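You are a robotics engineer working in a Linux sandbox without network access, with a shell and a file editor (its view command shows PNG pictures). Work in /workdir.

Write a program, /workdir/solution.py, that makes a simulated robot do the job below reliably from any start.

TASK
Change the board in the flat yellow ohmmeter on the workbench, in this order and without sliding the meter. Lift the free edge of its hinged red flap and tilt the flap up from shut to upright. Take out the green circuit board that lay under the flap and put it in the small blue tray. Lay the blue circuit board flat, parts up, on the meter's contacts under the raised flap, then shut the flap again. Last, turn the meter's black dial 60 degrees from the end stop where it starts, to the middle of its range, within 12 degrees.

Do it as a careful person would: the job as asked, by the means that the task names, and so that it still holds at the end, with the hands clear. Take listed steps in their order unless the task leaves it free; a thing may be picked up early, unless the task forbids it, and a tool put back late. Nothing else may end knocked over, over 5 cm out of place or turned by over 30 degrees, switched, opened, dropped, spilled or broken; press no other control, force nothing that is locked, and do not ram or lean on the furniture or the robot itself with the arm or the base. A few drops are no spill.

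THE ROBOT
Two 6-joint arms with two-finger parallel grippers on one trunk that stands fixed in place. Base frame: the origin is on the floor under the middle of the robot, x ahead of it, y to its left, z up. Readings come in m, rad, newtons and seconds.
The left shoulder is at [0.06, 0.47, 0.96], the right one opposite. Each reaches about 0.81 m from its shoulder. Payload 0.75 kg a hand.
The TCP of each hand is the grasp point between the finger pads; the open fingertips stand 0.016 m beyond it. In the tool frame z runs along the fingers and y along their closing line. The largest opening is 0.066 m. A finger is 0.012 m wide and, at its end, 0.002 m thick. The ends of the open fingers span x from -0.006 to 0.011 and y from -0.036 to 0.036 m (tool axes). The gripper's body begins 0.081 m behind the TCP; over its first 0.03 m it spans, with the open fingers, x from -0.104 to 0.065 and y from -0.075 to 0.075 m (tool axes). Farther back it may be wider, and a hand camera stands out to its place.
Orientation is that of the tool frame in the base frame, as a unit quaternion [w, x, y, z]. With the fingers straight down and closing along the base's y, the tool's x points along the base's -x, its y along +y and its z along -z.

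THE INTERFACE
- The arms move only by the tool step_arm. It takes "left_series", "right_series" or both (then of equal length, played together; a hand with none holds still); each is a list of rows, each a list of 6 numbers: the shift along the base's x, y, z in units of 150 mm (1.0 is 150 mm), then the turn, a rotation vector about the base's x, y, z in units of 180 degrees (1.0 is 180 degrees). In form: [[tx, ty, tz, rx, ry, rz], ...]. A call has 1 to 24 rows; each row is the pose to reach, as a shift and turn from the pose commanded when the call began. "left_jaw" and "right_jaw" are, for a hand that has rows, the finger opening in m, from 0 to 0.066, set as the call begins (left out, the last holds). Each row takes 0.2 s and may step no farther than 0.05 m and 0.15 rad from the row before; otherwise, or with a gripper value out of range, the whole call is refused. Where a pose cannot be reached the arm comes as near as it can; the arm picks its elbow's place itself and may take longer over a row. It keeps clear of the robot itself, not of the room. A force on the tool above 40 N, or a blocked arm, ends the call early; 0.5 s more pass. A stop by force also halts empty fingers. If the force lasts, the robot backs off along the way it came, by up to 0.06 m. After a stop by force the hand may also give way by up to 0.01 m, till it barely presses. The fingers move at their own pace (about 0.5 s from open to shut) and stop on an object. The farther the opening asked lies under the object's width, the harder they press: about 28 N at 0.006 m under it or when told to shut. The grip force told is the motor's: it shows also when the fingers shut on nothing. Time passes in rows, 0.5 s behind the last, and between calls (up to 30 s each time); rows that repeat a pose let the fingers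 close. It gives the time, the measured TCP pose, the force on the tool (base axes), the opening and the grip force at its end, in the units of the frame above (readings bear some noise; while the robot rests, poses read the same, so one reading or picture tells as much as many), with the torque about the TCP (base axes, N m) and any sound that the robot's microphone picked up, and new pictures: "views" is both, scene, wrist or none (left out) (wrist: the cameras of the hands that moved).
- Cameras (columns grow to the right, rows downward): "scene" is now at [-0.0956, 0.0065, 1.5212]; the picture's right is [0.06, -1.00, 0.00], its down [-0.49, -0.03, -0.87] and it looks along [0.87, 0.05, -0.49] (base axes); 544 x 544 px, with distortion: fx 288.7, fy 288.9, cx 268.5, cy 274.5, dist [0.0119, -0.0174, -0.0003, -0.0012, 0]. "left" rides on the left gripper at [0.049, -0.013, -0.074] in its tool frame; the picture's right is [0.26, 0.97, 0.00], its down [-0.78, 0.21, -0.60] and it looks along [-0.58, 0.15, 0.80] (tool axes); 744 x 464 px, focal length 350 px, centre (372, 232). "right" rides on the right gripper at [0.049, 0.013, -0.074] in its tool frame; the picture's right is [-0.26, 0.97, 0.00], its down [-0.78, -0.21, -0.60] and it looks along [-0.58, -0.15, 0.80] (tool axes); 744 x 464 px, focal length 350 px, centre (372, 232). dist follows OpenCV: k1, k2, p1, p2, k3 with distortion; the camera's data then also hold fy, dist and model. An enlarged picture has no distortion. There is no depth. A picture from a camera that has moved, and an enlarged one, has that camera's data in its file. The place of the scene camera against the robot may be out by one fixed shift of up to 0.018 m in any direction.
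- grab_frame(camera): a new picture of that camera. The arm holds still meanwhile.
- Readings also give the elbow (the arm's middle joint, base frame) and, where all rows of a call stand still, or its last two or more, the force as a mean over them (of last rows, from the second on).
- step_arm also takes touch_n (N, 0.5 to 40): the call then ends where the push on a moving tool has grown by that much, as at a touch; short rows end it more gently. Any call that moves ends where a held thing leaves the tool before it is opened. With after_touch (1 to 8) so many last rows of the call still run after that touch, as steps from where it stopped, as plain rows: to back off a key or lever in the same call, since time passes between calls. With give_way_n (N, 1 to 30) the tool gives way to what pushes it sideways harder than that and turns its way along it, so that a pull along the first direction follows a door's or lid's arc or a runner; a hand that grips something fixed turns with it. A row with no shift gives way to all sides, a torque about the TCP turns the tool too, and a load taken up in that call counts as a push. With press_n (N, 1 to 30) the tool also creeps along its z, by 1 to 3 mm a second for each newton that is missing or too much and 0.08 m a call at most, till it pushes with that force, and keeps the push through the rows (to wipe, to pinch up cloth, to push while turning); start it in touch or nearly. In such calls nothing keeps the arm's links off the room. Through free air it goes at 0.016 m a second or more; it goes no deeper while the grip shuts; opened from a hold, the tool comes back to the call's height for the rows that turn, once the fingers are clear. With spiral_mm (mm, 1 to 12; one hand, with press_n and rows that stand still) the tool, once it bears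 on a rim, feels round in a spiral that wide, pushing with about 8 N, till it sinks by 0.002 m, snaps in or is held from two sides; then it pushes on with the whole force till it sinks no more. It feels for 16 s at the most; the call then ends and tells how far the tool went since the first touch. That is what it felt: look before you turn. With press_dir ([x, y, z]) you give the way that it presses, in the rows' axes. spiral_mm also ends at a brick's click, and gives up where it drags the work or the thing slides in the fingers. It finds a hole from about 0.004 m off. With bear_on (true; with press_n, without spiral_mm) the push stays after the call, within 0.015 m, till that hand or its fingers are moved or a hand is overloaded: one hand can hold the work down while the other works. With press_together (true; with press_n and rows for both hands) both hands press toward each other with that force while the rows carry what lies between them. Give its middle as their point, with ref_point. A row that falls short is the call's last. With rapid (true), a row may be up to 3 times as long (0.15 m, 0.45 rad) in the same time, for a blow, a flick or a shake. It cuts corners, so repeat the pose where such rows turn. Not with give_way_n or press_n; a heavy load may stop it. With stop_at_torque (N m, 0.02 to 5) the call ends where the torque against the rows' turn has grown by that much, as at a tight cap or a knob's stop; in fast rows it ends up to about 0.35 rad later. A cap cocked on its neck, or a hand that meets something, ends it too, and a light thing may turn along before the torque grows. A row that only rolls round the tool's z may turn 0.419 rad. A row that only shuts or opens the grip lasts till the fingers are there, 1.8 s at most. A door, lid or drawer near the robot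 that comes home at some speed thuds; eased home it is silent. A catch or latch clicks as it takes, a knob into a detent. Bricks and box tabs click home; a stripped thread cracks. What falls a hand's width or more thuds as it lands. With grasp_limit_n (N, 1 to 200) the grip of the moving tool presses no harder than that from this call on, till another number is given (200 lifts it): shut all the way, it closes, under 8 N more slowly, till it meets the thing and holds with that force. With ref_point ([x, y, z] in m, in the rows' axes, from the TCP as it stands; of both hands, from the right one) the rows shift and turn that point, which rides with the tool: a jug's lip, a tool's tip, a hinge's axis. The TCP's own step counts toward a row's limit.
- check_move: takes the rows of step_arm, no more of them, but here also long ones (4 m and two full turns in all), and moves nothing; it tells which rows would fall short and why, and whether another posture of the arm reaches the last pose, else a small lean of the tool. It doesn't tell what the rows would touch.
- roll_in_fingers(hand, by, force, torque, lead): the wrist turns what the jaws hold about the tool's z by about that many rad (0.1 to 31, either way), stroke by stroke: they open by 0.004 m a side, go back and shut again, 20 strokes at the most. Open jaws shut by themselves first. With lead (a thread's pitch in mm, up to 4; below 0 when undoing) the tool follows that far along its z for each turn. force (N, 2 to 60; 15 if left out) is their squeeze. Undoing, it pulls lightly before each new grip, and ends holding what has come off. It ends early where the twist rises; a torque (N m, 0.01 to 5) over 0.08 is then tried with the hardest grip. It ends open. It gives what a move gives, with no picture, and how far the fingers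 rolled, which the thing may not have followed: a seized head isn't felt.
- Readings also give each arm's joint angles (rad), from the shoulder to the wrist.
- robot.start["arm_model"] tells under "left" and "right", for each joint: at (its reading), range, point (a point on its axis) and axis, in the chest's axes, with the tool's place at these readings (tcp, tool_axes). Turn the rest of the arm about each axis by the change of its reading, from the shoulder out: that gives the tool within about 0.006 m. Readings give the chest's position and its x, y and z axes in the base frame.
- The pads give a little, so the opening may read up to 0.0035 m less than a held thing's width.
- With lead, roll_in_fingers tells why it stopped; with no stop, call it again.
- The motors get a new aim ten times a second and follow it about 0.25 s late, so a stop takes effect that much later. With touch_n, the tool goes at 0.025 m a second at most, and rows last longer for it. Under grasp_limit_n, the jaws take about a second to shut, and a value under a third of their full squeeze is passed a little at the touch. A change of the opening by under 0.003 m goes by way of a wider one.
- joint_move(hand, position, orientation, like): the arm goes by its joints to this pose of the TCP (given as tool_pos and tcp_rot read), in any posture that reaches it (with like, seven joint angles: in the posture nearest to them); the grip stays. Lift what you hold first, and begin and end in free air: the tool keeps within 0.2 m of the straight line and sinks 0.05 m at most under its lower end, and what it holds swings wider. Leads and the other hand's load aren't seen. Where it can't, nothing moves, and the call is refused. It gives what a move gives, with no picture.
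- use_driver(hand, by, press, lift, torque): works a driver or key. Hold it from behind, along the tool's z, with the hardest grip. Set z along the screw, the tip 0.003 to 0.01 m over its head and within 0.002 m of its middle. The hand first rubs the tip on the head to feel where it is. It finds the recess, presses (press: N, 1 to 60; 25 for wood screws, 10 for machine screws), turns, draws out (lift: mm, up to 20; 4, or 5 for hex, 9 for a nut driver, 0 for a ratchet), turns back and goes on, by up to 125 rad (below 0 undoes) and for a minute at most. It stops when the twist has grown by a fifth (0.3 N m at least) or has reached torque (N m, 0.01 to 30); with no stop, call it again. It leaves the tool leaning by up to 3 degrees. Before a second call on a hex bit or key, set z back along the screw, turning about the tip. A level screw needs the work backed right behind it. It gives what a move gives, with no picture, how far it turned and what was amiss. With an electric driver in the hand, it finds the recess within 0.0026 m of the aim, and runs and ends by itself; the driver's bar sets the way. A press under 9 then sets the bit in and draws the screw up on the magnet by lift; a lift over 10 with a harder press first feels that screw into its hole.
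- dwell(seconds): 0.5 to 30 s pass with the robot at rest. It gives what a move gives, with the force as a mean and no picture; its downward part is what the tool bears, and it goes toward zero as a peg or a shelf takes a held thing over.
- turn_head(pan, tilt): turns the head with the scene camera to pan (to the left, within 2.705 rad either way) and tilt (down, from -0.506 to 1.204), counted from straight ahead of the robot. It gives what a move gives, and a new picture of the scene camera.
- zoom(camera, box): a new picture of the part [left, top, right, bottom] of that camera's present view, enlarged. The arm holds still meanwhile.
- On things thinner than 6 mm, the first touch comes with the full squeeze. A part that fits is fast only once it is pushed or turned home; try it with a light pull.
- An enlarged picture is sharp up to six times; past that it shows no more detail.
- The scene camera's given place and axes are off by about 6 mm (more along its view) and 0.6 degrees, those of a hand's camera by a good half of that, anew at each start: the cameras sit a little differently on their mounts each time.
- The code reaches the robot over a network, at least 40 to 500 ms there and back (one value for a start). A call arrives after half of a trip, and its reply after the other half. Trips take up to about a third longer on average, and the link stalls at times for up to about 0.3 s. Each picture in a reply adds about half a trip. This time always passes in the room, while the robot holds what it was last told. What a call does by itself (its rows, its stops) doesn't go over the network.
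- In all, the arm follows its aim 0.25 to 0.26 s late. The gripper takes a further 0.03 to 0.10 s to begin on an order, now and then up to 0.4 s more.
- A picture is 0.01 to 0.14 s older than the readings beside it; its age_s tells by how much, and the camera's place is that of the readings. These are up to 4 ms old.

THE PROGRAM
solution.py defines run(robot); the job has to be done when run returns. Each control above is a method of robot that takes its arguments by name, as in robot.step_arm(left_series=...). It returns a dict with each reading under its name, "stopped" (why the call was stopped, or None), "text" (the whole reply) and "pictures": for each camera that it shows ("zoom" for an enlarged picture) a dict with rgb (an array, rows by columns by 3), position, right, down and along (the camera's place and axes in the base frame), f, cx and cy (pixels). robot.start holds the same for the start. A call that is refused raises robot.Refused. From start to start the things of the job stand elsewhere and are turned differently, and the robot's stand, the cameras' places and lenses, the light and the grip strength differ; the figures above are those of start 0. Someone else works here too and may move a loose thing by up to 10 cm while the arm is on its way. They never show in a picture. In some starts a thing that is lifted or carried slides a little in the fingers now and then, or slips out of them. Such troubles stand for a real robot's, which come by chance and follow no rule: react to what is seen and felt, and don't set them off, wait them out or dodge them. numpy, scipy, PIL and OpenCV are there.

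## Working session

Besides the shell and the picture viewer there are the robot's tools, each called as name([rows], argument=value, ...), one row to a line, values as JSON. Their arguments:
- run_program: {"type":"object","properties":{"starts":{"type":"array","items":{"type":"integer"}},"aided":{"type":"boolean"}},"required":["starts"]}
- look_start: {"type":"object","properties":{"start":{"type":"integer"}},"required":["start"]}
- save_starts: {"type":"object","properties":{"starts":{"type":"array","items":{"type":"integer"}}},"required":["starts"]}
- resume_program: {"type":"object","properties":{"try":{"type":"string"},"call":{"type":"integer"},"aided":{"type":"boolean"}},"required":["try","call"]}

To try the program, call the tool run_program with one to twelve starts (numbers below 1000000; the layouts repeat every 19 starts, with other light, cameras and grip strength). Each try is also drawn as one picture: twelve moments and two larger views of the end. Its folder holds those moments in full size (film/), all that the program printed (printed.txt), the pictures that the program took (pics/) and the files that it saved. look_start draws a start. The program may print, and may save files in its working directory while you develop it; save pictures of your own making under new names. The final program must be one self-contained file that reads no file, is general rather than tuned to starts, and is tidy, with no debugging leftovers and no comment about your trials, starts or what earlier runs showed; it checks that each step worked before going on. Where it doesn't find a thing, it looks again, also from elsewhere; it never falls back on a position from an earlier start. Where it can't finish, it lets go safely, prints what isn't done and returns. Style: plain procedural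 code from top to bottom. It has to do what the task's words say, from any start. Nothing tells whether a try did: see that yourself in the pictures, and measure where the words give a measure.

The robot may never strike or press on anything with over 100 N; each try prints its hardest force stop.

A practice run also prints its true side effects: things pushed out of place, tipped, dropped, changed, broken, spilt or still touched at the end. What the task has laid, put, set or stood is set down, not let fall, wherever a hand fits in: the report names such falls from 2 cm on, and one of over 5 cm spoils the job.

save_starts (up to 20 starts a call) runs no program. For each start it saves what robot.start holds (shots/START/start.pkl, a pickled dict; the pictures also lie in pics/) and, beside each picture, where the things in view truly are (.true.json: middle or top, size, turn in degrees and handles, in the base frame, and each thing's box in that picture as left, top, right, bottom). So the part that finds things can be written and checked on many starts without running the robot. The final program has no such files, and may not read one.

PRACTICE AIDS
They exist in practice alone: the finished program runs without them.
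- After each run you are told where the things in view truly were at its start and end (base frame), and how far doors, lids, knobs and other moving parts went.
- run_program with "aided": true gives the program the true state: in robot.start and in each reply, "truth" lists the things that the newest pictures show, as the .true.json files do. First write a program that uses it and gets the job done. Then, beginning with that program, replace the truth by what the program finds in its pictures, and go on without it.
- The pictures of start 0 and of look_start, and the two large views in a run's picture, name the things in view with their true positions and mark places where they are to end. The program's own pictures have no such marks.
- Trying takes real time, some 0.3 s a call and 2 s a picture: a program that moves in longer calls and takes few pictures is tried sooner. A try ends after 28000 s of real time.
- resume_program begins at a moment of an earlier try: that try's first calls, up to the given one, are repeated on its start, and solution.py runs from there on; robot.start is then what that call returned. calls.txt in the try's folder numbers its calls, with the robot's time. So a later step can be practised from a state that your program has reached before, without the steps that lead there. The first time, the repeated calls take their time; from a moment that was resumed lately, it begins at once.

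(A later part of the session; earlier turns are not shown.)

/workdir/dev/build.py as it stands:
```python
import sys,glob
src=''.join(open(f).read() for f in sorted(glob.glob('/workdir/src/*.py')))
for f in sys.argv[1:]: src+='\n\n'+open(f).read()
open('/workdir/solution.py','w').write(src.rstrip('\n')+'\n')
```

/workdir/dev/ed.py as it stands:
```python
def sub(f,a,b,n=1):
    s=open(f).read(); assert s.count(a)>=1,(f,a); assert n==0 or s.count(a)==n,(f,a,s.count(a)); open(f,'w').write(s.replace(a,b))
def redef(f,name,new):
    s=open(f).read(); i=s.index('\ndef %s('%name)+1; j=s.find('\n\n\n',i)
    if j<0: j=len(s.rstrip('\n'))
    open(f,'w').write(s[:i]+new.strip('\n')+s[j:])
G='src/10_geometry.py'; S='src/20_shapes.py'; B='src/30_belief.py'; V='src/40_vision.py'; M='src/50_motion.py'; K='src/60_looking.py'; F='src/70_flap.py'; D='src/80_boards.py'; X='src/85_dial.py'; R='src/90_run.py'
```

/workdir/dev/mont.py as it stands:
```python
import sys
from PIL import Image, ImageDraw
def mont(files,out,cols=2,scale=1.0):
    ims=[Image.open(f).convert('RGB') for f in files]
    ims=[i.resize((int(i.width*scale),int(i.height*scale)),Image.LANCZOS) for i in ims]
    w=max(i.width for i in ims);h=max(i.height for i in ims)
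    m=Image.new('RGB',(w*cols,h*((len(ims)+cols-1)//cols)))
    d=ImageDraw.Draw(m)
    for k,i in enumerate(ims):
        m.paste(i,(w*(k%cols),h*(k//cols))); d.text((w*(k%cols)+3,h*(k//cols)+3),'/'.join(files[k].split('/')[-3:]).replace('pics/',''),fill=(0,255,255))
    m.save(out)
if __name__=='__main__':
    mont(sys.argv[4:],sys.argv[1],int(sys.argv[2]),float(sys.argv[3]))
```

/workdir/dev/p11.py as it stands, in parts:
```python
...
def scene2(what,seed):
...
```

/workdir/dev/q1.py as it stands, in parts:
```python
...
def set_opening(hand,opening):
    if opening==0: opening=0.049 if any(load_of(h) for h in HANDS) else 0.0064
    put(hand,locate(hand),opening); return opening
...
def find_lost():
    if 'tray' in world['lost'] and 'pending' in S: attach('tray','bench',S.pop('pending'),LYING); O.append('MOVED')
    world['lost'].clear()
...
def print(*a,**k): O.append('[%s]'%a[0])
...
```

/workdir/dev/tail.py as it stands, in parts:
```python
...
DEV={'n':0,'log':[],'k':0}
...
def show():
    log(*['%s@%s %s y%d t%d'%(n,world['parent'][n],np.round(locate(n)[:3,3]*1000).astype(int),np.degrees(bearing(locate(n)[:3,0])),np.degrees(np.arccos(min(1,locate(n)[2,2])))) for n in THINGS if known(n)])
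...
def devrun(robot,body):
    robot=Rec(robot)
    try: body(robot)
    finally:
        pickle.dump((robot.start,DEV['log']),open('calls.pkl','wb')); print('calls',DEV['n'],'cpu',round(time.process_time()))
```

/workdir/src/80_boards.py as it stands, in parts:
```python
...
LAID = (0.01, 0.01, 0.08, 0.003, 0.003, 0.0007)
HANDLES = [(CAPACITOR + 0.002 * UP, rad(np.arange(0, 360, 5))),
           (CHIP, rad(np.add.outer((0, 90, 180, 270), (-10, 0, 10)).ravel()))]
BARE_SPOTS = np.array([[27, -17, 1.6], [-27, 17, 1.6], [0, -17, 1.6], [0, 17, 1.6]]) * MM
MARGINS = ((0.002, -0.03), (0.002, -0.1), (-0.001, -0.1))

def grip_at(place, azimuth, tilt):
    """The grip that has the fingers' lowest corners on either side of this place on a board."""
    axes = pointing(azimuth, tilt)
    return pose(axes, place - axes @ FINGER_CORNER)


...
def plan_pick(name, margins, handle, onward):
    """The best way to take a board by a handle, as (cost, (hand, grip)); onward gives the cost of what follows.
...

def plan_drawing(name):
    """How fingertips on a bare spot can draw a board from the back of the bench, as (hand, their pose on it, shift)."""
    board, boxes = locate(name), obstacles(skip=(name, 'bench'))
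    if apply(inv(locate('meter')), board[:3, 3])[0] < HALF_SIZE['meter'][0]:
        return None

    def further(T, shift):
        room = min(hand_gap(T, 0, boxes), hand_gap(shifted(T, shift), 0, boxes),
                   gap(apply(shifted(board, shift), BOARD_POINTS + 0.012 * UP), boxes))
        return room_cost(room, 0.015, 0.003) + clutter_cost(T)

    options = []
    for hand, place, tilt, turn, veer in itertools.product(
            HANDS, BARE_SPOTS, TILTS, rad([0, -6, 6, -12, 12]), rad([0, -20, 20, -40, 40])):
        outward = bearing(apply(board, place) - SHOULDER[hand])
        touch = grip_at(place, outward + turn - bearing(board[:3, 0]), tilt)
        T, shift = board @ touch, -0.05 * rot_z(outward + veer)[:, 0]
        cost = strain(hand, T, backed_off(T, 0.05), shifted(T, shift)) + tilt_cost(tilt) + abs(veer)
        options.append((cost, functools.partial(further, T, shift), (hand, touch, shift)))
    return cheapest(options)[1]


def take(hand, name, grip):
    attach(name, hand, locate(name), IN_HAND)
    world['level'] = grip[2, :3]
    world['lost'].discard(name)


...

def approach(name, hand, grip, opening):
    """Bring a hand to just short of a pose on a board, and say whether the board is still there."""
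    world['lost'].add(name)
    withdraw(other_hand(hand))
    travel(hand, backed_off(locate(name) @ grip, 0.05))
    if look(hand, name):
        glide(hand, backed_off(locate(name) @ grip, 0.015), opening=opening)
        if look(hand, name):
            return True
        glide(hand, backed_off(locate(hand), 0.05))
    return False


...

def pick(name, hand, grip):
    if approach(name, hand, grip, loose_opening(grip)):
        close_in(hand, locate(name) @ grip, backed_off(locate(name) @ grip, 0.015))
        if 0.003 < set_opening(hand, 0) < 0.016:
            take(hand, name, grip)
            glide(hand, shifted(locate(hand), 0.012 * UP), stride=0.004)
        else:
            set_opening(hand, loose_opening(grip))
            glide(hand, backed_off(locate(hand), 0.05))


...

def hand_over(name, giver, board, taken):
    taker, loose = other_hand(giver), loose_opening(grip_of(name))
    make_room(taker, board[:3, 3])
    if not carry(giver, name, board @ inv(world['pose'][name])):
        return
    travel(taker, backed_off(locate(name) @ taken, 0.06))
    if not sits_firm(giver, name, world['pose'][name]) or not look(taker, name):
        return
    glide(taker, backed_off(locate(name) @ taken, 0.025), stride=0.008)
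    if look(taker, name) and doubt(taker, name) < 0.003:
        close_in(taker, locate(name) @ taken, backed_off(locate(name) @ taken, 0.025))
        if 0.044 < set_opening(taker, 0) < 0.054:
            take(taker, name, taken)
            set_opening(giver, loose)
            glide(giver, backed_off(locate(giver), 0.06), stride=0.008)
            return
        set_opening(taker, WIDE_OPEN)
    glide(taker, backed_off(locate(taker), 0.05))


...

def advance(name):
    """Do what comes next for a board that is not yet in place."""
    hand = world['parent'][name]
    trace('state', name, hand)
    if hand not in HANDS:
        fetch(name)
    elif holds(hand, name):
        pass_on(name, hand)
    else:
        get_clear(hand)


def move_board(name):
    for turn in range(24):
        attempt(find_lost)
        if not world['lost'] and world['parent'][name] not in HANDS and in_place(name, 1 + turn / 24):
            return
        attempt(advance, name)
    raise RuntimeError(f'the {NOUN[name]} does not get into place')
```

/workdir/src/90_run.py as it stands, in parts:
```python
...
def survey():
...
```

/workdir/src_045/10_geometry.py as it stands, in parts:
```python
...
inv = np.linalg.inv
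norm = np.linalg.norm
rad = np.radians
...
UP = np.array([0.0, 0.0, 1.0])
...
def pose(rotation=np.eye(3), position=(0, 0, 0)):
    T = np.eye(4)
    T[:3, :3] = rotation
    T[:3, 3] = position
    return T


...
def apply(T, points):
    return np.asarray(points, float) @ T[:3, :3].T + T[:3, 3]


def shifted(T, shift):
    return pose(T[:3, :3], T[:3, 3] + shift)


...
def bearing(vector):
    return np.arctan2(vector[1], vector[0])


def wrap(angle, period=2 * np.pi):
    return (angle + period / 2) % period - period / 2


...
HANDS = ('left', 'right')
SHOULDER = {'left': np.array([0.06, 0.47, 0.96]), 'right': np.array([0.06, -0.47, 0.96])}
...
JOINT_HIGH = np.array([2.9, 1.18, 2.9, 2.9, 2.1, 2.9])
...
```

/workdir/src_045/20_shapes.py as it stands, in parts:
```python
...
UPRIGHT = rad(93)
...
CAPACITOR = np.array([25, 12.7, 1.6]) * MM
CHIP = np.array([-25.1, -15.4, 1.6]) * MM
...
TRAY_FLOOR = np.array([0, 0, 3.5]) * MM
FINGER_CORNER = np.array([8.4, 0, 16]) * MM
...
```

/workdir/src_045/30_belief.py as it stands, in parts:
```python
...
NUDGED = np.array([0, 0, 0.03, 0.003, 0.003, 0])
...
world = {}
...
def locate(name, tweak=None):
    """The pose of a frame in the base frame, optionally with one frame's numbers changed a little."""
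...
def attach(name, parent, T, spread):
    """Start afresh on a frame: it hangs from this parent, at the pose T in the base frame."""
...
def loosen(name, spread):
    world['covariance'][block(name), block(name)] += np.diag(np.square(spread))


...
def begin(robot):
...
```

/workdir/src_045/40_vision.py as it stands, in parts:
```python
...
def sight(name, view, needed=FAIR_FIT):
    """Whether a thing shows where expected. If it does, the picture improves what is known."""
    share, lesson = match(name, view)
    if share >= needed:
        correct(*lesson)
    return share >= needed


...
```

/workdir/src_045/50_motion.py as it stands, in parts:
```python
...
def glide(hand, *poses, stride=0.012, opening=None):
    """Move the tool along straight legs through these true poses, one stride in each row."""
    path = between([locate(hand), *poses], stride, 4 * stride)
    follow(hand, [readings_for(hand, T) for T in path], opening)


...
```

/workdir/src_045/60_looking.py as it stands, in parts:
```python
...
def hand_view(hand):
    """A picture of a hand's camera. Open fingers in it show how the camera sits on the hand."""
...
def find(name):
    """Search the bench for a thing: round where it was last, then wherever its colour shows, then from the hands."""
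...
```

```bash
cd /workdir && grep -n "state" runs/047_start346/log.txt | head -4; grep -v "sight right\|sight meter" runs/047_start346/log.txt | awk '/state/{c++} c>=1 && c<=2' | cut -c1-170; ls runs/047_start346/pics | grep png | sed -n 12,24p | tr '\n' ' '
```

```text
14:[21] state blue bench
28:[29] state blue bench
42:[37] state blue bench
56:[45] state blue bench
[21] state blue bench
[22] move right at [ 688.1 -165.3  846.7] miss [-1.6  0.5 -0.2] dq [ 1.9 -3.1  4.1  1.3  4.   0.4] F [4.6, 2.1, 6.5] open 0.0659
[23]   sight blue   right camera  share 0.87 surprise 0.8 [-5.4  3.3 -6.3 -2.1  1.4  0.4]
[23] doubt right ('blue',) 1.459543903687262
[24] move right at [ 717.2 -156.9  822.4] miss [ 0.5 -1.1 -1.2] dq [ -3.    3.7  -5.8  14.4   5.3 -15.6] F [-28.1, -13.7, 5.2] open 0.0049
[25]   sight blue   right camera  share 0.90 surprise 1.8 [-6.  -2.3  8.5 -1.4  3.6  0.5]
[25] doubt right ('blue',) 1.4169386174934737
[26] move right at [ 689.  -172.5  813.6] miss [ 2.2 -0.3  5.8] dq [-0.8 -5.6 -6.2 -6.3  5.5  5.1] F [22.9, 12.1, -7.4] open 0.0049
[27] move right at [ 688.  -172.8  839.9] miss [-1.  -0.3 -3.7] dq [-0.   4.   1.7  3.9  0.6  0.7] F [-0.8, -1.2, -9.6] open 0.0049
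[29]   sight blue   scene camera  share 0.83 surprise 0.5 [-2.6  0.4  3.1  0.   0.1 -0.1]
[29] state blue bench
[30] move right at [ 694.1 -168.9  845.2] miss [-0.2 -0.2 -1.5] dq [  0.9   1.8   0.6 -10.6  -0.4  12.4] F [-23.6, -9.5, 3.6] open 0.066
[31]   sight blue   right camera  share 0.84 surprise 0.6 [ 2.3  0.2 -5.6 -0.1  0.7  1.3]
[31] doubt right ('blue',) 1.4186997371670982
[32] move right at [ 717.9 -157.5  822.7] miss [-0.2 -0.4 -1.3] dq [ -2.    2.2  -1.7  14.6   3.1 -16.6] F [-29.5, -11.9, 4.0] open 0.0036
[33]   sight blue   right camera  share 0.82 surprise 1.5 [-4.  -2.8  3.6 -1.5  3.1 -0. ]
[33] doubt right ('blue',) 1.4621026473927914
[34] move right at [ 688.2 -171.   812.9] miss [1.2 1.4 4.8] dq [  0.2  -5.3  -1.2  13.2  -4.1 -15.3] F [25.0, 11.3, -6.7] open 0.0036
[35] move right at [ 687.5 -171.2  841.2] miss [-0.7 -0.1 -1.7] dq [-0.   1.4  1.3  2.3  1.3 -2.4] F [8.0, 5.6, -8.4] open 0.0036
[37]   sight blue   scene camera  share 0.83 surprise 0.2 [-1.3 -0.1  3.1  0.1 -0.  -0. ]
090_zoom.png 091_scene.png 092_zoom.png 094_left.png 098_right.png 099_zoom.png 102_right.png 104_right.png 108_zoom.png 109_zoom.png 111_right.png 113_right.png 117_zoom.png 
```

```bash
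cd /workdir && P=runs/047_start346; python3 dev/mont.py /tmp/m1.png 3 0.6 $P/pics/102_right.png $P/pics/104_right.png $P/pics/109_zoom.png; grep "move right" $P/log.txt | grep "open 0.00" | awk 'NR%3==2' | cut -c1-72 | head -8
```

```text
[26] move right at [ 689.  -172.5  813.6] miss [ 2.2 -0.3  5.8] dq [-0.8
[34] move right at [ 688.2 -171.   812.9] miss [1.2 1.4 4.8] dq [  0.2  
[42] move right at [ 687.3 -171.7  812. ] miss [1.4 0.1 4.1] dq [-1.3 -4
[50] move right at [ 687.3 -171.6  811.9] miss [1.5 0.3 4.5] dq [ -0.8  
[58] move right at [ 688.3 -172.6  811.2] miss [ 2.2 -0.7  4.3] dq [-1.3
[66] move right at [ 687.6 -174.2  809.7] miss [ 1.6 -0.   3.4] dq [-1.8
[74] move right at [ 687.4 -175.7  812. ] miss [ 1.9 -0.4  4.5] dq [ -2.
[82] move right at [ 687.1 -173.6  809.9] miss [ 1.6 -0.6  3.2] dq [-1.7
```

View /tmp/m1.png

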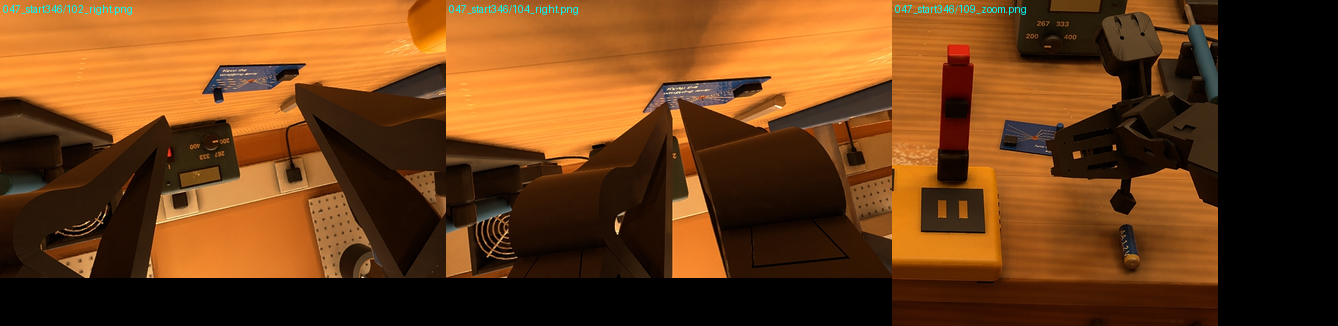

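```bash
cd /workdir && cat > dev/e346.py <<'E'
def start346(robot):
    st=dict(robot.turn_head(pan=0.0,tilt=0.75)); st['pictures']=dict(st['pictures'])
    for h in HANDS: st['pictures'][h]=robot.grab_frame(camera=h)['pictures'][h]
    robot.start=st; begin(robot); world['flap']=UPRIGHT; world['flap shut']=False
    survey(); attach('green','tray',locate('tray')@pose(position=TRAY_FLOOR),LAID); find('green'); show()
def run(robot): devrun(robot,body)
E
cat > dev/e346b.py <<'E'
def body(robot):
    start346(robot); name='blue'
    for depth,op in ((0.008,0.0),(0.016,0.0)):
        hand,touch,shift=plan_drawing(name)
        approach(name,hand,touch,op); T=locate(name)@touch; B0=locate(name)
        def rep(tag):
            v=hand_view(hand); loosen(name,3*NUDGED); ok=sight(name,v)
            print(DEV['n'],tag,'corner',apply(inv(B0)@locate(hand),FINGER_CORNER)*1000,'board',ok,(inv(B0)@locate(name))[:3,3]*1000,'F',world['reply'][hand+'_contact_force'])
        P=shifted(T,-depth*UP); glide(hand,T,P,stride=0.004); rep('down')
        for f in (0.12,0.24,0.4): glide(hand,shifted(P,f*shift),stride=0.002); rep('pull %.0f'%(f*50))
        glide(hand,shifted(locate(hand),0.03*UP)); find_lost(); print(locate(name)[:3,3]*1000)
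E
python3 dev/build.py dev/tail.py dev/e346.py dev/e346b.py
```

```text
(no output)
```

resume_program(try="046_start346", call=59)

```text
start 346: the program ran to its end; ended at 202 s after 57 calls; force stops 0; side effects: none; picture: runs/048_start346/film.png
truly, at the start (base frame, m): ohmmeter clamp middle [0.6, -0.04, 0.871], turned to -0.0 degrees (shut 0.0, open 100.0); circuit board middle [0.608, -0.04, 0.84], turned 90.0 degrees; parts tray middle [0.686, 0.218, 0.812], turned 162.0 degrees; circuit board middle [0.7, -0.15, 0.806], turned 83.0 degrees; ohmmeter range dial middle [0.586, 0.055, 0.846], turned to -0.0 degrees (shut 0.0, open 120.0); battery middle [0.59, -0.21, 0.807], turned 180.0 degrees; ohmmeter middle [0.608, 0.01, 0.833], turned -90.0 degrees
truly, at the end (base frame, m): ohmmeter clamp middle [0.661, -0.04, 0.926], turned to 93.7 degrees (shut 0.0, open 100.0); circuit board middle [0.679, 0.222, 0.81], turned 73.0 degrees; parts tray middle [0.686, 0.218, 0.812], turned 162.0 degrees; circuit board middle [0.759, -0.131, 0.806], turned 80.0 degrees; ohmmeter contacts top [0.608, -0.04, 0.834], turned -90.0 degrees; ohmmeter range dial middle [0.586, 0.055, 0.846], turned to 0.0 degrees (shut 0.0, open 120.0); hand brush middle [0.615, -0.53, 0.839], turned 93.0 degrees
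truly, parts that move: ohmmeter clamp turns from 0 (shut) to 100 (open) degrees: -0 at the start, -0 to 93.7 on the way, 93.7 at the end; ohmmeter range dial turns from 0 (shut) to 120 (open) degrees: -0 at the start, -0 to -0 on the way, 0 at the end; pillar drill chuck guard turns from 0 (shut) to 120 (open) degrees: 0 at the start, 0 to 0 on the way, 0 at the end; pillar drill chuck turns from 0 (shut) to 360 (open) degrees: 0 at the start, 0 to 0 on the way, 0 at the end; pillar drill quill slides from 0 (shut) to 60 (open) mm: -0 at the start, -0 to -0 on the way, -0 at the end; pillar drill feed lever turns from 0 (shut) to 90 (open) degrees: -0 at the start, -0 to -0 on the way, -0 at the end; soldering station temperature dial turns from 0 (shut) to 180 (open) degrees: 0 at the start, 0 to 0 on the way, 0 at the end; workshop bench third drawer slides from 0 (shut) to 330 (open) mm: 0 at the start, 0 to 0 on the way, 0 at the end
27 down corner [ 25.1 -12.9   2.3] board True [0.1 1.3 0.2] F [12.1, 7.1, 5.5]
29 pull 6 corner [ 30.  -18.7   3.3] board True [-2.8  3.5  0.4] F [29.6, 14.3, -4.7]
31 pull 12 corner [ 32.7 -24.5   2.9] board True [-2.7  2.7  0.4] F [28.8, 13.9, -5.0]
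33 pull 20 corner [ 37.  -31.9   1.4] board True [-3.1  1.3  0.6] F [17.8, 8.4, -6.5]
[ 755.8 -125.2  795.4]
45 down corner [ 24.3 -12.6   2.3] board True [-0.2  2.4  0.2] F [-22.2, -8.7, 11.0]
47 pull 6 corner [ 29.  -17.7   2.9] board True [-0.2  2.6  0.5] F [28.7, 12.1, -2.5]
49 pull 12 corner [ 31.4 -22.2   2.5] board True [-0.1  1.7  0.6] F [27.5, 11.5, -2.7]
51 pull 20 corner [ 36.3 -28.3   1.4] board True [-2.   4.   0.7] F [26.6, 10.6, -3.8]
[ 756.3 -124.8  796.6]
calls 57 cpu 8
```

```bash
cd /workdir && python3 - <<'E'
exec(open('dev/ed.py').read())
s=open(D).read(); old=open('src_045/80_boards.py').read()
def cut(s,a,b): return s[s.index(a):s.index(b)]
s=s.replace(cut(s,'def plan_drawing','def take('),'')
s=s.replace(cut(s,'def approach','def hand_over'),cut(old,'def pick(','def hand_over'))
s=s.replace(cut(s,'def advance','def move_board'),cut(old,'def advance','def move_board'))
s=s.replace(cut(s,'# -----','def grip_at'),cut(old,'# -----','def grip_at'))
open(D,'w').write(s)
E
diff src/80_boards.py src_045/80_boards.py | grep -c '^[<>]'; grep -c "BARE\|draw_nearer\|plan_drawing" src/80_boards.py
cat > dev/p13.py <<'E'
NOMAIN4=1; exec(open('/workdir/dev/p11.py').read())
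H0=list(HANDLES); cnt=np.zeros(5,int); n=0
for seed in map(int,sys.argv[1:]):
    R,o=scene2('blue',seed); n+=1
    if R<0.725: continue
    res=[]
    for hi,top in ((1.18,0),(1.18,1),(1.205,0),(1.205,1),(1.22,1)):
        JOINT_HIGH[1]=hi; HS=H0+[(CAPACITOR+0.0075*UP,H0[0][1])]*top
        res.append(any(plan_pick('blue',(-0.001,-0.1),h,lambda *a:(0,))[1] is not None for h in HS))
        if res==[True]: res*=5; break
    cnt+=~np.array(res)
print(n,cnt)
E
(timeout 570 python3 dev/p13.py $(seq 0 379) > /tmp/a3.txt 2>&1) & timeout 570 python3 dev/p13.py $(seq 380 759); wait; cat /tmp/a3.txt
```

```text
67
0
380 [23 23 22 18 16]
380 [16 15 15 14 13]
```

```bash
cd /workdir && python3 - <<'E'
s=open('dev/p13.py').read()
s=s.replace("    cnt+=~np.array(res)\n","""    cnt+=~np.array(res)
    if not res[0]:
        Bd=locate('blue'); r=lambda p:1000*norm((apply(Bd,p)-SHOULDER['right'])[:2])
        print('R%.0f'%(R*1000),o[0],'uv',np.round(apply(inv(locate('meter')),Bd[:3,3])[:2]*1000).astype(int),'cap %.0f chip %.0f'%(r(CAPACITOR),r(CHIP)),'rel %.0f'%np.degrees(wrap(bearing(Bd[:3,3]-SHOULDER['right'])-bearing(Bd[:3,0]))),''.join('01'[int(x)] for x in res))
""")
open('dev/p13.py','w').write(s)
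E
(timeout 570 python3 dev/p13.py $(seq 0 379) > /tmp/a3.txt 2>&1) & timeout 570 python3 dev/p13.py $(seq 380 759) > /tmp/b3.txt; wait; cat /tmp/a3.txt /tmp/b3.txt | grep ^R | sort
```

```text
R732 98(3) uv [119 -82] cap 760 chip 703 rel 37 00000
R735 661(15) uv [133 -57] cap 731 chip 744 rel -74 00000
R738 490(15) uv [141 -71] cap 735 chip 744 rel -69 00000
R746 364(3) uv [ 142 -100] cap 774 chip 717 rel 32 00000
R747 319(15) uv [139 -42] cap 745 chip 753 rel -69 00000
R747 421(3) uv [142 -97] cap 775 chip 718 rel 37 00000
R750 566(15) uv [152 -66] cap 746 chip 758 rel -74 00000
R751 478(3) uv [133 -68] cap 778 chip 722 rel 37 00000
R752 411(12) uv [ 131 -102] cap 765 chip 738 rel 91 00011
R753 136(3) uv [ 154 -114] cap 780 chip 724 rel 38 00000
R756 250(3) uv [141 -73] cap 783 chip 727 rel 41 00000
R756 82(6) uv [ 171 -173] cap 766 chip 749 rel -44 00011
R757 592(3) uv [ 164 -127] cap 785 chip 728 rel 34 00000
R757 633(6) uv [ 155 -128] cap 769 chip 748 rel -39 00001
R765 3(3) uv [ 170 -120] cap 793 chip 736 rel 29 00000
R766 139(6) uv [ 165 -128] cap 778 chip 757 rel -39 00000
R768 479(4) uv [ 157 -175] cap 767 chip 768 rel 120 00011
R769 4(4) uv [ 163 -186] cap 771 chip 766 rel 114 00000
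R770 441(4) uv [114 -86] cap 766 chip 774 rel 127 00011
R771 167(15) uv [179 -78] cap 765 chip 780 rel -75 00000
R771 554(3) uv [ 188 -156] cap 799 chip 742 rel 34 00001
R771 669(4) uv [ 142 -137] cap 770 chip 770 rel 118 00000
R773 612(4) uv [ 128 -105] cap 770 chip 775 rel 124 00000
R774 376(15) uv [183 -81] cap 769 chip 783 rel -75 00000
R774 706(3) uv [ 188 -143] cap 802 chip 745 rel 30 00111
R776 402(3) uv [165 -80] cap 804 chip 747 rel 37 00000
R779 346(4) uv [ 141 -117] cap 775 chip 782 rel 126 00000
R780 118(4) uv [ 180 -201] cap 778 chip 780 rel 121 00000
R781 326(3) uv [ 190 -129] cap 809 chip 752 rel 27 00001
R782 116(2) uv [132 -70] cap 756 chip 811 rel -132 00000
R783 573(3) uv [168 -69] cap 811 chip 754 rel 32 00000
R783 688(4) uv [ 166 -159] cap 781 chip 784 rel 122 00000
R784 2(2) uv [ 155 -109] cap 758 chip 813 rel -132 01111
R786 516(3) uv [ 190 -113] cap 814 chip 757 rel 38 00000
R788 687(3) uv [182 -86] cap 816 chip 759 rel 36 00000
R792 667(2) uv [ 181 -145] cap 766 chip 821 rel -133 00011
R795 403(4) uv [135 -73] cap 789 chip 800 rel 130 00000
R798 724(2) uv [ 166 -102] cap 772 chip 826 rel -131 00000
R802 460(4) uv [ 183 -150] cap 801 chip 802 rel 119 00000
```

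```bash
cd /workdir && for s in 362 400; do ls runs/046_start$s/pics | grep png | sed 's/.png//; s/_\(.\).*/\1/' | tr '\n' ' '; echo; done; P=runs/046_start362/pics; python3 dev/mont.py /tmp/m1.png 5 0.36 $(ls $P/*.png | sed -n 5,24p)
```

```text
000l 000r 000s 001s 004s 005z 006s 007z 008s 009z 010z 011s 012z 013z 015z 018l 020l 023l 024z 027z 029l 030z 034l 036l 046z 049z 051l 054l 056l 064l 068l 069l 070z 071z 072s 073z 074z 075z 076z 079z 083z 084l 088l 089l 090z 096l 101z 103l 106l 113l 116l 118l 119z 125l 128l 130l 135l 139l 140l 145l 146z 149z 151l 154l 157l 165z 167z 170l 173l 184z 185z 186z 187z 188z 189z 
000l 000r 000s 001s 004s 005z 006s 007z 008s 009z 010z 011s 012z 013z 015z 018l 019z 022l 024l 034z 037z 039l 042l 043z 044z 045z 049l 052l 057l 061l 062z 064l 065z 071l 076l 078z 079z 080z 084s 085z 086z 087z 089z 091l 093l 096l 099l 102l 106l 110l 111l 116l 117z 120z 122l 125l 127l 136z 138z 141l 143l 155z 156z 157z 158z 159z 160z 
```

View /tmp/m1.png

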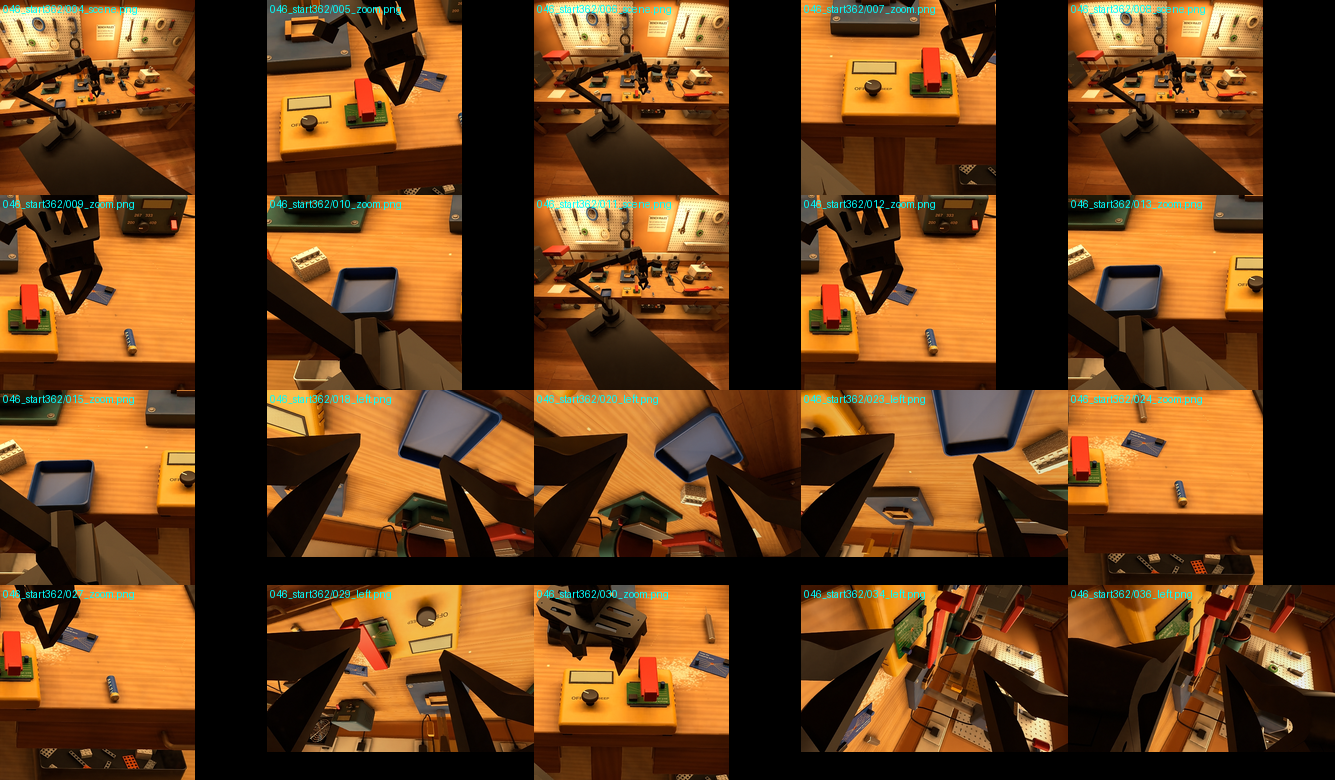

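```bash
cd /workdir && P=runs/046_start362/pics; Q=runs/046_start400/pics; mkdir -p cases/362 && cp -r runs/046_start362/pics cases/362/; python3 dev/mont.py /tmp/m1.png 5 0.36 $P/068_left.png $P/070_zoom.png $P/079_zoom.png $P/083_zoom.png $P/084_left.png $P/096_left.png $P/101_zoom.png $P/118_left.png $P/119_zoom.png $P/125_left.png $Q/052_left.png $Q/061_left.png $Q/064_left.png $Q/071_left.png $Q/076_left.png
```

```text
(no output)
```

View /tmp/m1.png

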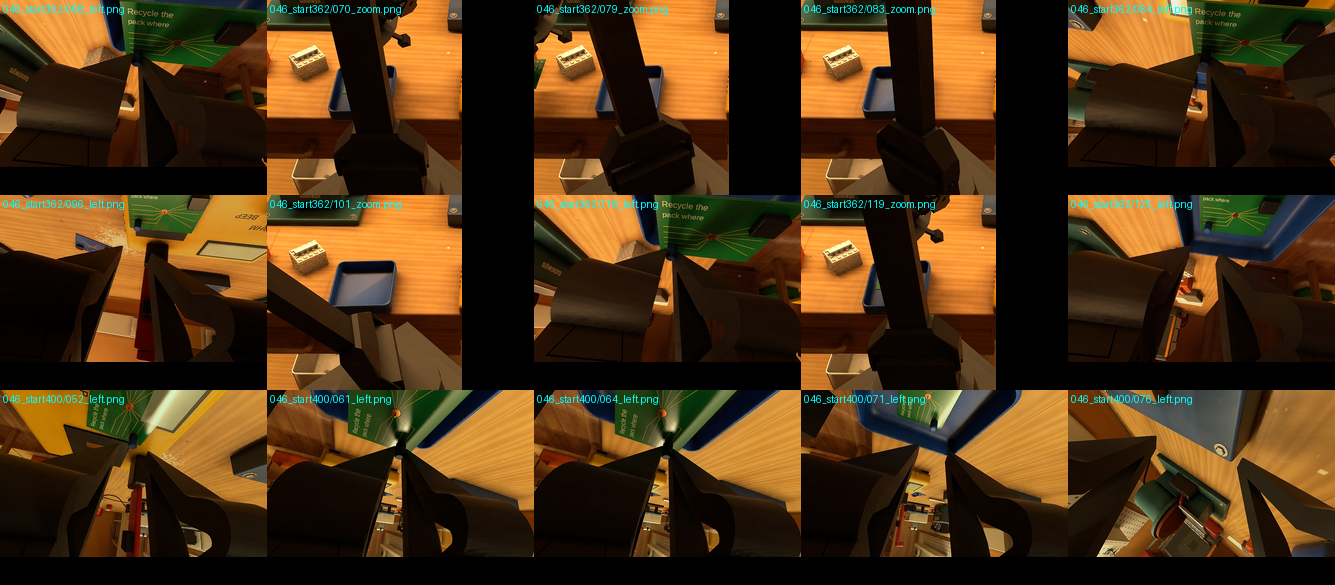

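```bash
cd /workdir && python3 - <<'E'
exec(open('dev/ed.py').read())
sub(D,'''(-10, 0, 10)).ravel()))]
''','''(-10, 0, 10)).ravel())),
           (CHIP, rad(np.add.outer((0, 90, 180, 270), np.arange(15, 76, 6)).ravel()))]
''')
sub(D,"if 0.003 < set_opening(hand, 0) < 0.016:","if 0.003 < set_opening(hand, 0) < 0.019:")
E
cat > dev/resort.py <<'E'
# dev only: forces the last resorts
import zlib
FORCE={}; ALL=list(HANDLES); _rp=resting_places; _pr=plan_route
def resting_places(name): return _rp(name)[FORCE['k']:] if name=='green' else _rp(name)
def plan_route(name):
    HANDLES[:]=ALL
    if name=='blue' and locate(name)[2,3]<locate('meter')[2,3]+0.01:
        HANDLES[:]=[(CHIP, rad(np.add.outer((0, 90, 180, 270), np.arange(27, 64, 6)).ravel()))]; print(DEV['n'],'corner grip')
    return _pr(name)
body=run
def run(robot):
    FORCE['k']=1+zlib.crc32(robot.start['pictures']['scene']['rgb'].tobytes())%2; print(FORCE)
    global set_dial,check_all
    set_dial=check_all=lambda *a:0
    devrun(robot,body)
E
python3 dev/build.py dev/tail.py dev/resort.py; timeout 500 python3 dev/q1.py blue 98 364 421 478 136 250 592 3 554 82 633 | cut -c1-150
```

```text
Traceback (most recent call last):
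  File "/workdir/dev/q1.py", line 20, in <module>
    wrapf('draw_nearer',lambda n,h,g,s:'| DRAW %s %s'%(h[0],desc(locate(n)@g)))
    ~~~~~^^^^^^^^^^^^^^^^^^^^^^^^^^^^^^^^^^^^^^^^^^^^^^^^^^^^^^^^^^^^^^^^^^^^^^
  File "/workdir/dev/q1.py", line 16, in wrapf
    f=globals()[n]
      ~~~~~~~~~^^^
KeyError: 'draw_nearer'
```

run_program(starts=[350,351,352,353,364])

```text
start 350: the program ran to its end; ended at 224 s after 96 calls; force stops 0; side effects: none; picture: runs/049_start350/film.png
truly, at the start (base frame, m): ohmmeter clamp middle [0.637, -0.16, 0.871], turned to -0.0 degrees (shut 0.0, open 100.0); circuit board middle [0.645, -0.16, 0.84], turned 90.0 degrees; parts tray middle [0.614, 0.212, 0.812], turned 24.0 degrees; circuit board middle [0.592, -0.279, 0.806], turned 173.0 degrees; ohmmeter range dial middle [0.623, -0.065, 0.846], turned to -0.0 degrees (shut 0.0, open 120.0)
truly, at the end (base frame, m): ohmmeter clamp middle [0.637, -0.16, 0.871], turned to -0.0 degrees (shut 0.0, open 100.0); circuit board middle [0.614, 0.212, 0.81], turned -154.0 degrees; parts tray middle [0.614, 0.212, 0.812], turned 24.0 degrees; circuit board middle [0.643, -0.162, 0.84], turned -90.0 degrees; ohmmeter contacts top [0.645, -0.16, 0.834], turned -90.0 degrees; ohmmeter range dial middle [0.623, -0.065, 0.846], turned to 0.0 degrees (shut 0.0, open 120.0); ohmmeter middle [0.645, -0.11, 0.833], turned -90.0 degrees; solder wire dispenser middle [0.848, -0.2, 0.806], turned -90.0 degrees; workshop bench third drawer middle [0.745, -0.39, 0.698], slid to 0.0 (shut 0.0, open 0.33); soldering station temperature dial middle [0.891, -0.308, 0.834], turned to 0.0 degrees (shut 0.0, open 180.0); iron rest middle [0.82, -0.47, 0.828], turned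 -90.0 degrees; pillar drill chuck guard middle [0.827, 0.026, 0.966], turned to 0.0 degrees (shut 0.0, open 120.0); soldering iron middle [0.867, -0.47, 0.849], turned -90.0 degrees; soldering iron cord middle [0.792, -0.529, 0.807]; pillar drill chuck middle [0.87, 0.03, 0.957], turned to 0.0 degrees (shut 0.0, open 360.0); pillar drill switch middle [0.825, 0.03, 1.07], turned to -0.0 degrees (shut 0.0, open 50.0)
truly, parts that move: ohmmeter clamp turns from 0 (shut) to 100 (open) degrees: -0 at the start, -0 to 92.2 on the way, -0 at the end; ohmmeter range dial turns from 0 (shut) to 120 (open) degrees: -0 at the start, -0 to -0 on the way, 0 at the end; pillar drill chuck guard turns from 0 (shut) to 120 (open) degrees: 0 at the start, 0 to 0 on the way, 0 at the end; pillar drill chuck turns from 0 (shut) to 360 (open) degrees: 0 at the start, 0 to 0 on the way, 0 at the end; pillar drill quill slides from 0 (shut) to 60 (open) mm: -0 at the start, -0 to -0 on the way, -0 at the end; pillar drill feed lever turns from 0 (shut) to 90 (open) degrees: -0 at the start, -0 to -0 on the way, -0 at the end; soldering station temperature dial turns from 0 (shut) to 180 (open) degrees: 0 at the start, 0 to 0 on the way, 0 at the end; workshop bench third drawer slides from 0 (shut) to 330 (open) mm: 0 at the start, 0 to 0 on the way, 0 at the end
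{'k': 1}
59 corner grip
65 corner grip
The board is changed and the dial is set.
calls 96 cpu 27

start 351: the program ran to its end; ended at 212 s after 99 calls; force stops 0; side effects: none; picture: runs/049_start351/film.png
truly, at the start (base frame, m): ohmmeter clamp middle [0.6, -0.142, 0.871], turned to -0.0 degrees (shut 0.0, open 100.0); circuit board middle [0.608, -0.142, 0.84], turned 90.0 degrees; parts tray middle [0.6, 0.095, 0.812], turned -171.0 degrees; circuit board middle [0.61, -0.243, 0.806], turned 118.0 degrees; ohmmeter range dial middle [0.586, -0.047, 0.846], turned to -0.0 degrees (shut 0.0, open 120.0); ohmmeter middle [0.608, -0.092, 0.833], turned -90.0 degrees; battery middle [0.59, -0.312, 0.807], turned 180.0 degrees
truly, at the end (base frame, m): ohmmeter clamp middle [0.6, -0.142, 0.871], turned to -0.0 degrees (shut 0.0, open 100.0); circuit board middle [0.595, 0.091, 0.81], turned 31.0 degrees; parts tray middle [0.6, 0.095, 0.812], turned -171.0 degrees; circuit board middle [0.605, -0.142, 0.84], turned 90.0 degrees; ohmmeter contacts top [0.608, -0.142, 0.834], turned -90.0 degrees; ohmmeter range dial middle [0.586, -0.047, 0.846], turned to 0.0 degrees (shut 0.0, open 120.0); battery middle [0.59, -0.312, 0.807], turned 180.0 degrees; ohmmeter middle [0.608, -0.092, 0.833], turned -90.0 degrees; solder wire dispenser middle [0.848, -0.15, 0.806], turned -90.0 degrees; workshop bench third drawer middle [0.745, -0.34, 0.698], slid to 0.0 (shut 0.0, open 0.33); soldering station temperature dial middle [0.891, -0.258, 0.834], turned to 0.0 degrees (shut 0.0, open 180.0); iron rest middle [0.82, -0.42, 0.828], turned -90.0 degrees; soldering iron middle [0.867, -0.42, 0.849], turned -90.0 degrees; soldering station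 switch middle [0.895, -0.32, 0.835], turned to -0.0 degrees (shut 0.0, open 50.0); soldering iron cord middle [0.792, -0.479, 0.807]; hand brush middle [0.615, -0.63, 0.839], turned 93.0 degrees
truly, parts that move: ohmmeter clamp turns from 0 (shut) to 100 (open) degrees: -0 at the start, -0 to 93.6 on the way, -0 at the end; ohmmeter range dial turns from 0 (shut) to 120 (open) degrees: -0 at the start, -0 to -0 on the way, 0 at the end; pillar drill chuck guard turns from 0 (shut) to 120 (open) degrees: 0 at the start, 0 to 0 on the way, 0 at the end; pillar drill chuck turns from 0 (shut) to 360 (open) degrees: 0 at the start, 0 to 0 on the way, 0 at the end; pillar drill quill slides from 0 (shut) to 60 (open) mm: -0 at the start, -0 to -0 on the way, -0 at the end; pillar drill feed lever turns from 0 (shut) to 90 (open) degrees: -0 at the start, -0 to -0 on the way, -0 at the end; soldering station temperature dial turns from 0 (shut) to 180 (open) degrees: 0 at the start, 0 to 0 on the way, 0 at the end; workshop bench third drawer slides from 0 (shut) to 330 (open) mm: 0 at the start, 0 to 0 on the way, 0 at the end
{'k': 2}
52 corner grip
The board is changed and the dial is set.
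calls 99 cpu 27

start 352: the program ran to its end; ended at 202 s after 88 calls; force stops 0; side effects: none; picture: runs/049_start352/film.png
truly, at the start (base frame, m): ohmmeter clamp middle [0.6, -0.105, 0.871], turned to -0.0 degrees (shut 0.0, open 100.0); circuit board middle [0.608, -0.105, 0.84], turned 90.0 degrees; parts tray middle [0.641, 0.141, 0.812], turned -93.0 degrees; circuit board middle [0.664, -0.273, 0.806], turned 104.0 degrees; ohmmeter range dial middle [0.586, -0.01, 0.846], turned to -0.0 degrees (shut 0.0, open 120.0); ohmmeter middle [0.608, -0.055, 0.833], turned -90.0 degrees; battery middle [0.59, -0.275, 0.807], turned -180.0 degrees
truly, at the end (base frame, m): ohmmeter clamp middle [0.6, -0.105, 0.871], turned to -0.0 degrees (shut 0.0, open 100.0); circuit board middle [0.644, 0.141, 0.81], turned 178.0 degrees; parts tray middle [0.641, 0.141, 0.812], turned -93.0 degrees; circuit board middle [0.606, -0.105, 0.84], turned 91.0 degrees; ohmmeter contacts top [0.608, -0.105, 0.834], turned -90.0 degrees; ohmmeter range dial middle [0.586, -0.01, 0.846], turned to 0.0 degrees (shut 0.0, open 120.0); ohmmeter middle [0.608, -0.055, 0.833], turned -90.0 degrees; solder wire dispenser middle [0.848, -0.2, 0.806], turned -90.0 degrees; pillar drill chuck guard middle [0.826, 0.026, 0.966], turned to 0.0 degrees (shut 0.0, open 120.0); workshop bench third drawer middle [0.745, -0.39, 0.698], slid to 0.0 (shut 0.0, open 0.33); soldering station temperature dial middle [0.892, -0.308, 0.834], turned to 0.0 degrees (shut 0.0, open 180.0); pillar drill chuck middle [0.87, 0.03, 0.957], turned to 0.0 degrees (shut 0.0, open 360.0); pillar drill switch middle [0.825, 0.03, 1.07], turned to -0.0 degrees (shut 0.0, open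 50.0); pillar drill quill middle [0.87, 0.03, 1.038], slid to -0.0 (shut 0.0, open 0.06); iron rest middle [0.82, -0.47, 0.828], turned -90.0 degrees; soldering iron middle [0.867, -0.469, 0.849], turned -90.0 degrees
truly, parts that move: ohmmeter clamp turns from 0 (shut) to 100 (open) degrees: -0 at the start, -0 to 93.1 on the way, -0 at the end; ohmmeter range dial turns from 0 (shut) to 120 (open) degrees: -0 at the start, -0 to -0 on the way, 0 at the end; pillar drill chuck guard turns from 0 (shut) to 120 (open) degrees: 0 at the start, 0 to 0 on the way, 0 at the end; pillar drill chuck turns from 0 (shut) to 360 (open) degrees: 0 at the start, 0 to 0 on the way, 0 at the end; pillar drill quill slides from 0 (shut) to 60 (open) mm: -0 at the start, -0 to -0 on the way, -0 at the end; pillar drill feed lever turns from 0 (shut) to 90 (open) degrees: -0 at the start, -0 to -0 on the way, -0 at the end; pillar drill switch turns from 0 (shut) to 50 (open) degrees: -0 at the start, -0 to -0 on the way, -0 at the end; workshop bench third drawer slides from 0 (shut) to 330 (open) mm: 0 at the start, 0 to 0 on the way, 0 at the end
{'k': 2}
57 corner grip
The board is changed and the dial is set.
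calls 88 cpu 15

start 353: the program ran to its end; ended at 227 s after 107 calls; force stops 0; side effects: none; picture: runs/049_start353/film.png
truly, at the start (base frame, m): ohmmeter clamp middle [0.6, -0.105, 0.871], turned to -0.0 degrees (shut 0.0, open 100.0); circuit board middle [0.608, -0.105, 0.84], turned 90.0 degrees; parts tray middle [0.604, 0.2, 0.812], turned 59.0 degrees; circuit board middle [0.675, -0.249, 0.806], turned 108.0 degrees; ohmmeter range dial middle [0.586, -0.01, 0.846], turned to -0.0 degrees (shut 0.0, open 120.0); ohmmeter middle [0.608, -0.055, 0.833], turned -90.0 degrees; battery middle [0.59, -0.275, 0.807], turned 180.0 degrees
truly, at the end (base frame, m): ohmmeter clamp middle [0.6, -0.105, 0.871], turned to -0.0 degrees (shut 0.0, open 100.0); circuit board middle [0.606, 0.197, 0.81], turned 135.0 degrees; parts tray middle [0.604, 0.2, 0.812], turned 59.0 degrees; circuit board middle [0.606, -0.104, 0.84], turned 91.0 degrees; ohmmeter contacts top [0.608, -0.105, 0.834], turned -90.0 degrees; ohmmeter range dial middle [0.586, -0.01, 0.846], turned to 0.0 degrees (shut 0.0, open 120.0); ohmmeter middle [0.608, -0.055, 0.833], turned -90.0 degrees; solder wire dispenser middle [0.848, -0.2, 0.806], turned -90.0 degrees; pillar drill chuck guard middle [0.827, 0.026, 0.966], turned to 0.0 degrees (shut 0.0, open 120.0); workshop bench third drawer middle [0.745, -0.39, 0.698], slid to 0.0 (shut 0.0, open 0.33); soldering station temperature dial middle [0.891, -0.308, 0.834], turned to 0.0 degrees (shut 0.0, open 180.0); pillar drill chuck middle [0.87, 0.03, 0.957], turned to 0.0 degrees (shut 0.0, open 360.0); pillar drill switch middle [0.825, 0.03, 1.07], turned to -0.0 degrees (shut 0.0, open 50.0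); pillar drill quill middle [0.87, 0.03, 1.038], slid to -0.0 (shut 0.0, open 0.06); iron rest middle [0.82, -0.47, 0.828], turned -90.0 degrees; soldering iron middle [0.867, -0.47, 0.849], turned -90.0 degrees
truly, parts that move: ohmmeter clamp turns from 0 (shut) to 100 (open) degrees: -0 at the start, -0 to 93.3 on the way, -0 at the end; ohmmeter range dial turns from 0 (shut) to 120 (open) degrees: -0 at the start, -0 to -0 on the way, 0 at the end; pillar drill chuck guard turns from 0 (shut) to 120 (open) degrees: 0 at the start, 0 to 0 on the way, 0 at the end; pillar drill chuck turns from 0 (shut) to 360 (open) degrees: 0 at the start, 0 to 0 on the way, 0 at the end; pillar drill quill slides from 0 (shut) to 60 (open) mm: -0 at the start, -0 to -0 on the way, -0 at the end; pillar drill feed lever turns from 0 (shut) to 90 (open) degrees: -0 at the start, -0 to -0 on the way, -0 at the end; soldering station temperature dial turns from 0 (shut) to 180 (open) degrees: 0 at the start, 0 to 0 on the way, 0 at the end; workshop bench third drawer slides from 0 (shut) to 330 (open) mm: 0 at the start, 0 to 0 on the way, 0 at the end
{'k': 1}
58 corner grip
STOP 68 stopped in row 8 (right hand): the held thing left the tool; the commanded pose is now the measured one
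73 corner grip
The board is changed and the dial is set.
calls 107 cpu 31

start 364: the program ran to its end; ended at 191 s after 90 calls; force stops 0; side effects: circuit board was let fall 2 cm into its place; picture: runs/049_start364/film.png
truly, at the start (base frame, m): ohmmeter clamp middle [0.6, -0.135, 0.871], turned to -0.0 degrees (shut 0.0, open 100.0); circuit board middle [0.608, -0.135, 0.84], turned 90.0 degrees; parts tray middle [0.624, 0.131, 0.812], turned 136.0 degrees; circuit board middle [0.725, -0.237, 0.806], turned 168.0 degrees; ohmmeter range dial middle [0.586, -0.04, 0.846], turned to -0.0 degrees (shut 0.0, open 120.0); ohmmeter middle [0.608, -0.085, 0.833], turned -90.0 degrees; battery middle [0.59, -0.305, 0.807], turned 180.0 degrees
truly, at the end (base frame, m): ohmmeter clamp middle [0.6, -0.135, 0.871], turned to -0.0 degrees (shut 0.0, open 100.0); circuit board middle [0.623, 0.132, 0.81], turned 129.0 degrees; parts tray middle [0.624, 0.131, 0.812], turned 136.0 degrees; circuit board middle [0.609, -0.14, 0.84], turned 93.0 degrees; ohmmeter contacts top [0.608, -0.135, 0.834], turned -90.0 degrees; ohmmeter range dial middle [0.586, -0.04, 0.846], turned to 0.0 degrees (shut 0.0, open 120.0); ohmmeter middle [0.608, -0.085, 0.833], turned -90.0 degrees; solder wire dispenser middle [0.848, -0.3, 0.806], turned -90.0 degrees; pillar drill chuck guard middle [0.827, -0.074, 0.966], turned to 0.0 degrees (shut 0.0, open 120.0); pillar drill chuck middle [0.87, -0.07, 0.957], turned to 0.0 degrees (shut 0.0, open 360.0); pillar drill switch middle [0.825, -0.07, 1.07], turned to -0.0 degrees (shut 0.0, open 50.0); pillar drill quill middle [0.87, -0.07, 1.038], slid to -0.0 (shut 0.0, open 0.06); soldering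 station temperature dial middle [0.891, -0.408, 0.834], turned to 0.0 degrees (shut 0.0, open 180.0); workshop bench third drawer middle [0.745, -0.49, 0.698], slid to 0.0 (shut 0.0, open 0.33); pillar drill feed lever middle [0.882, -0.123, 1.15], turned to -0.0 degrees (shut 0.0, open 90.0); soldering station switch middle [0.895, -0.47, 0.835], turned to -0.0 degrees (shut 0.0, open 50.0)
truly, parts that move: ohmmeter clamp turns from 0 (shut) to 100 (open) degrees: -0 at the start, -0 to 92.2 on the way, -0 at the end; ohmmeter range dial turns from 0 (shut) to 120 (open) degrees: -0 at the start, -0 to -0 on the way, 0 at the end; pillar drill chuck guard turns from 0 (shut) to 120 (open) degrees: 0 at the start, 0 to 0 on the way, 0 at the end; pillar drill chuck turns from 0 (shut) to 360 (open) degrees: 0 at the start, 0 to 0 on the way, 0 at the end; pillar drill quill slides from 0 (shut) to 60 (open) mm: -0 at the start, -0 to -0 on the way, -0 at the end; disc sander switch turns from 0 (shut) to 50 (open) degrees: -0 at the start, -0 to -0 on the way, -0 at the end; workshop bench second drawer slides from 0 (shut) to 330 (open) mm: 0 at the start, 0 to 0 on the way, 0 at the end; pillar drill feed lever turns from 0 (shut) to 90 (open) degrees: -0 at the start, -0 to -0 on the way, -0 at the end
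{'k': 2}
58 corner grip
The board is changed and the dial is set.
calls 90 cpu 25
```

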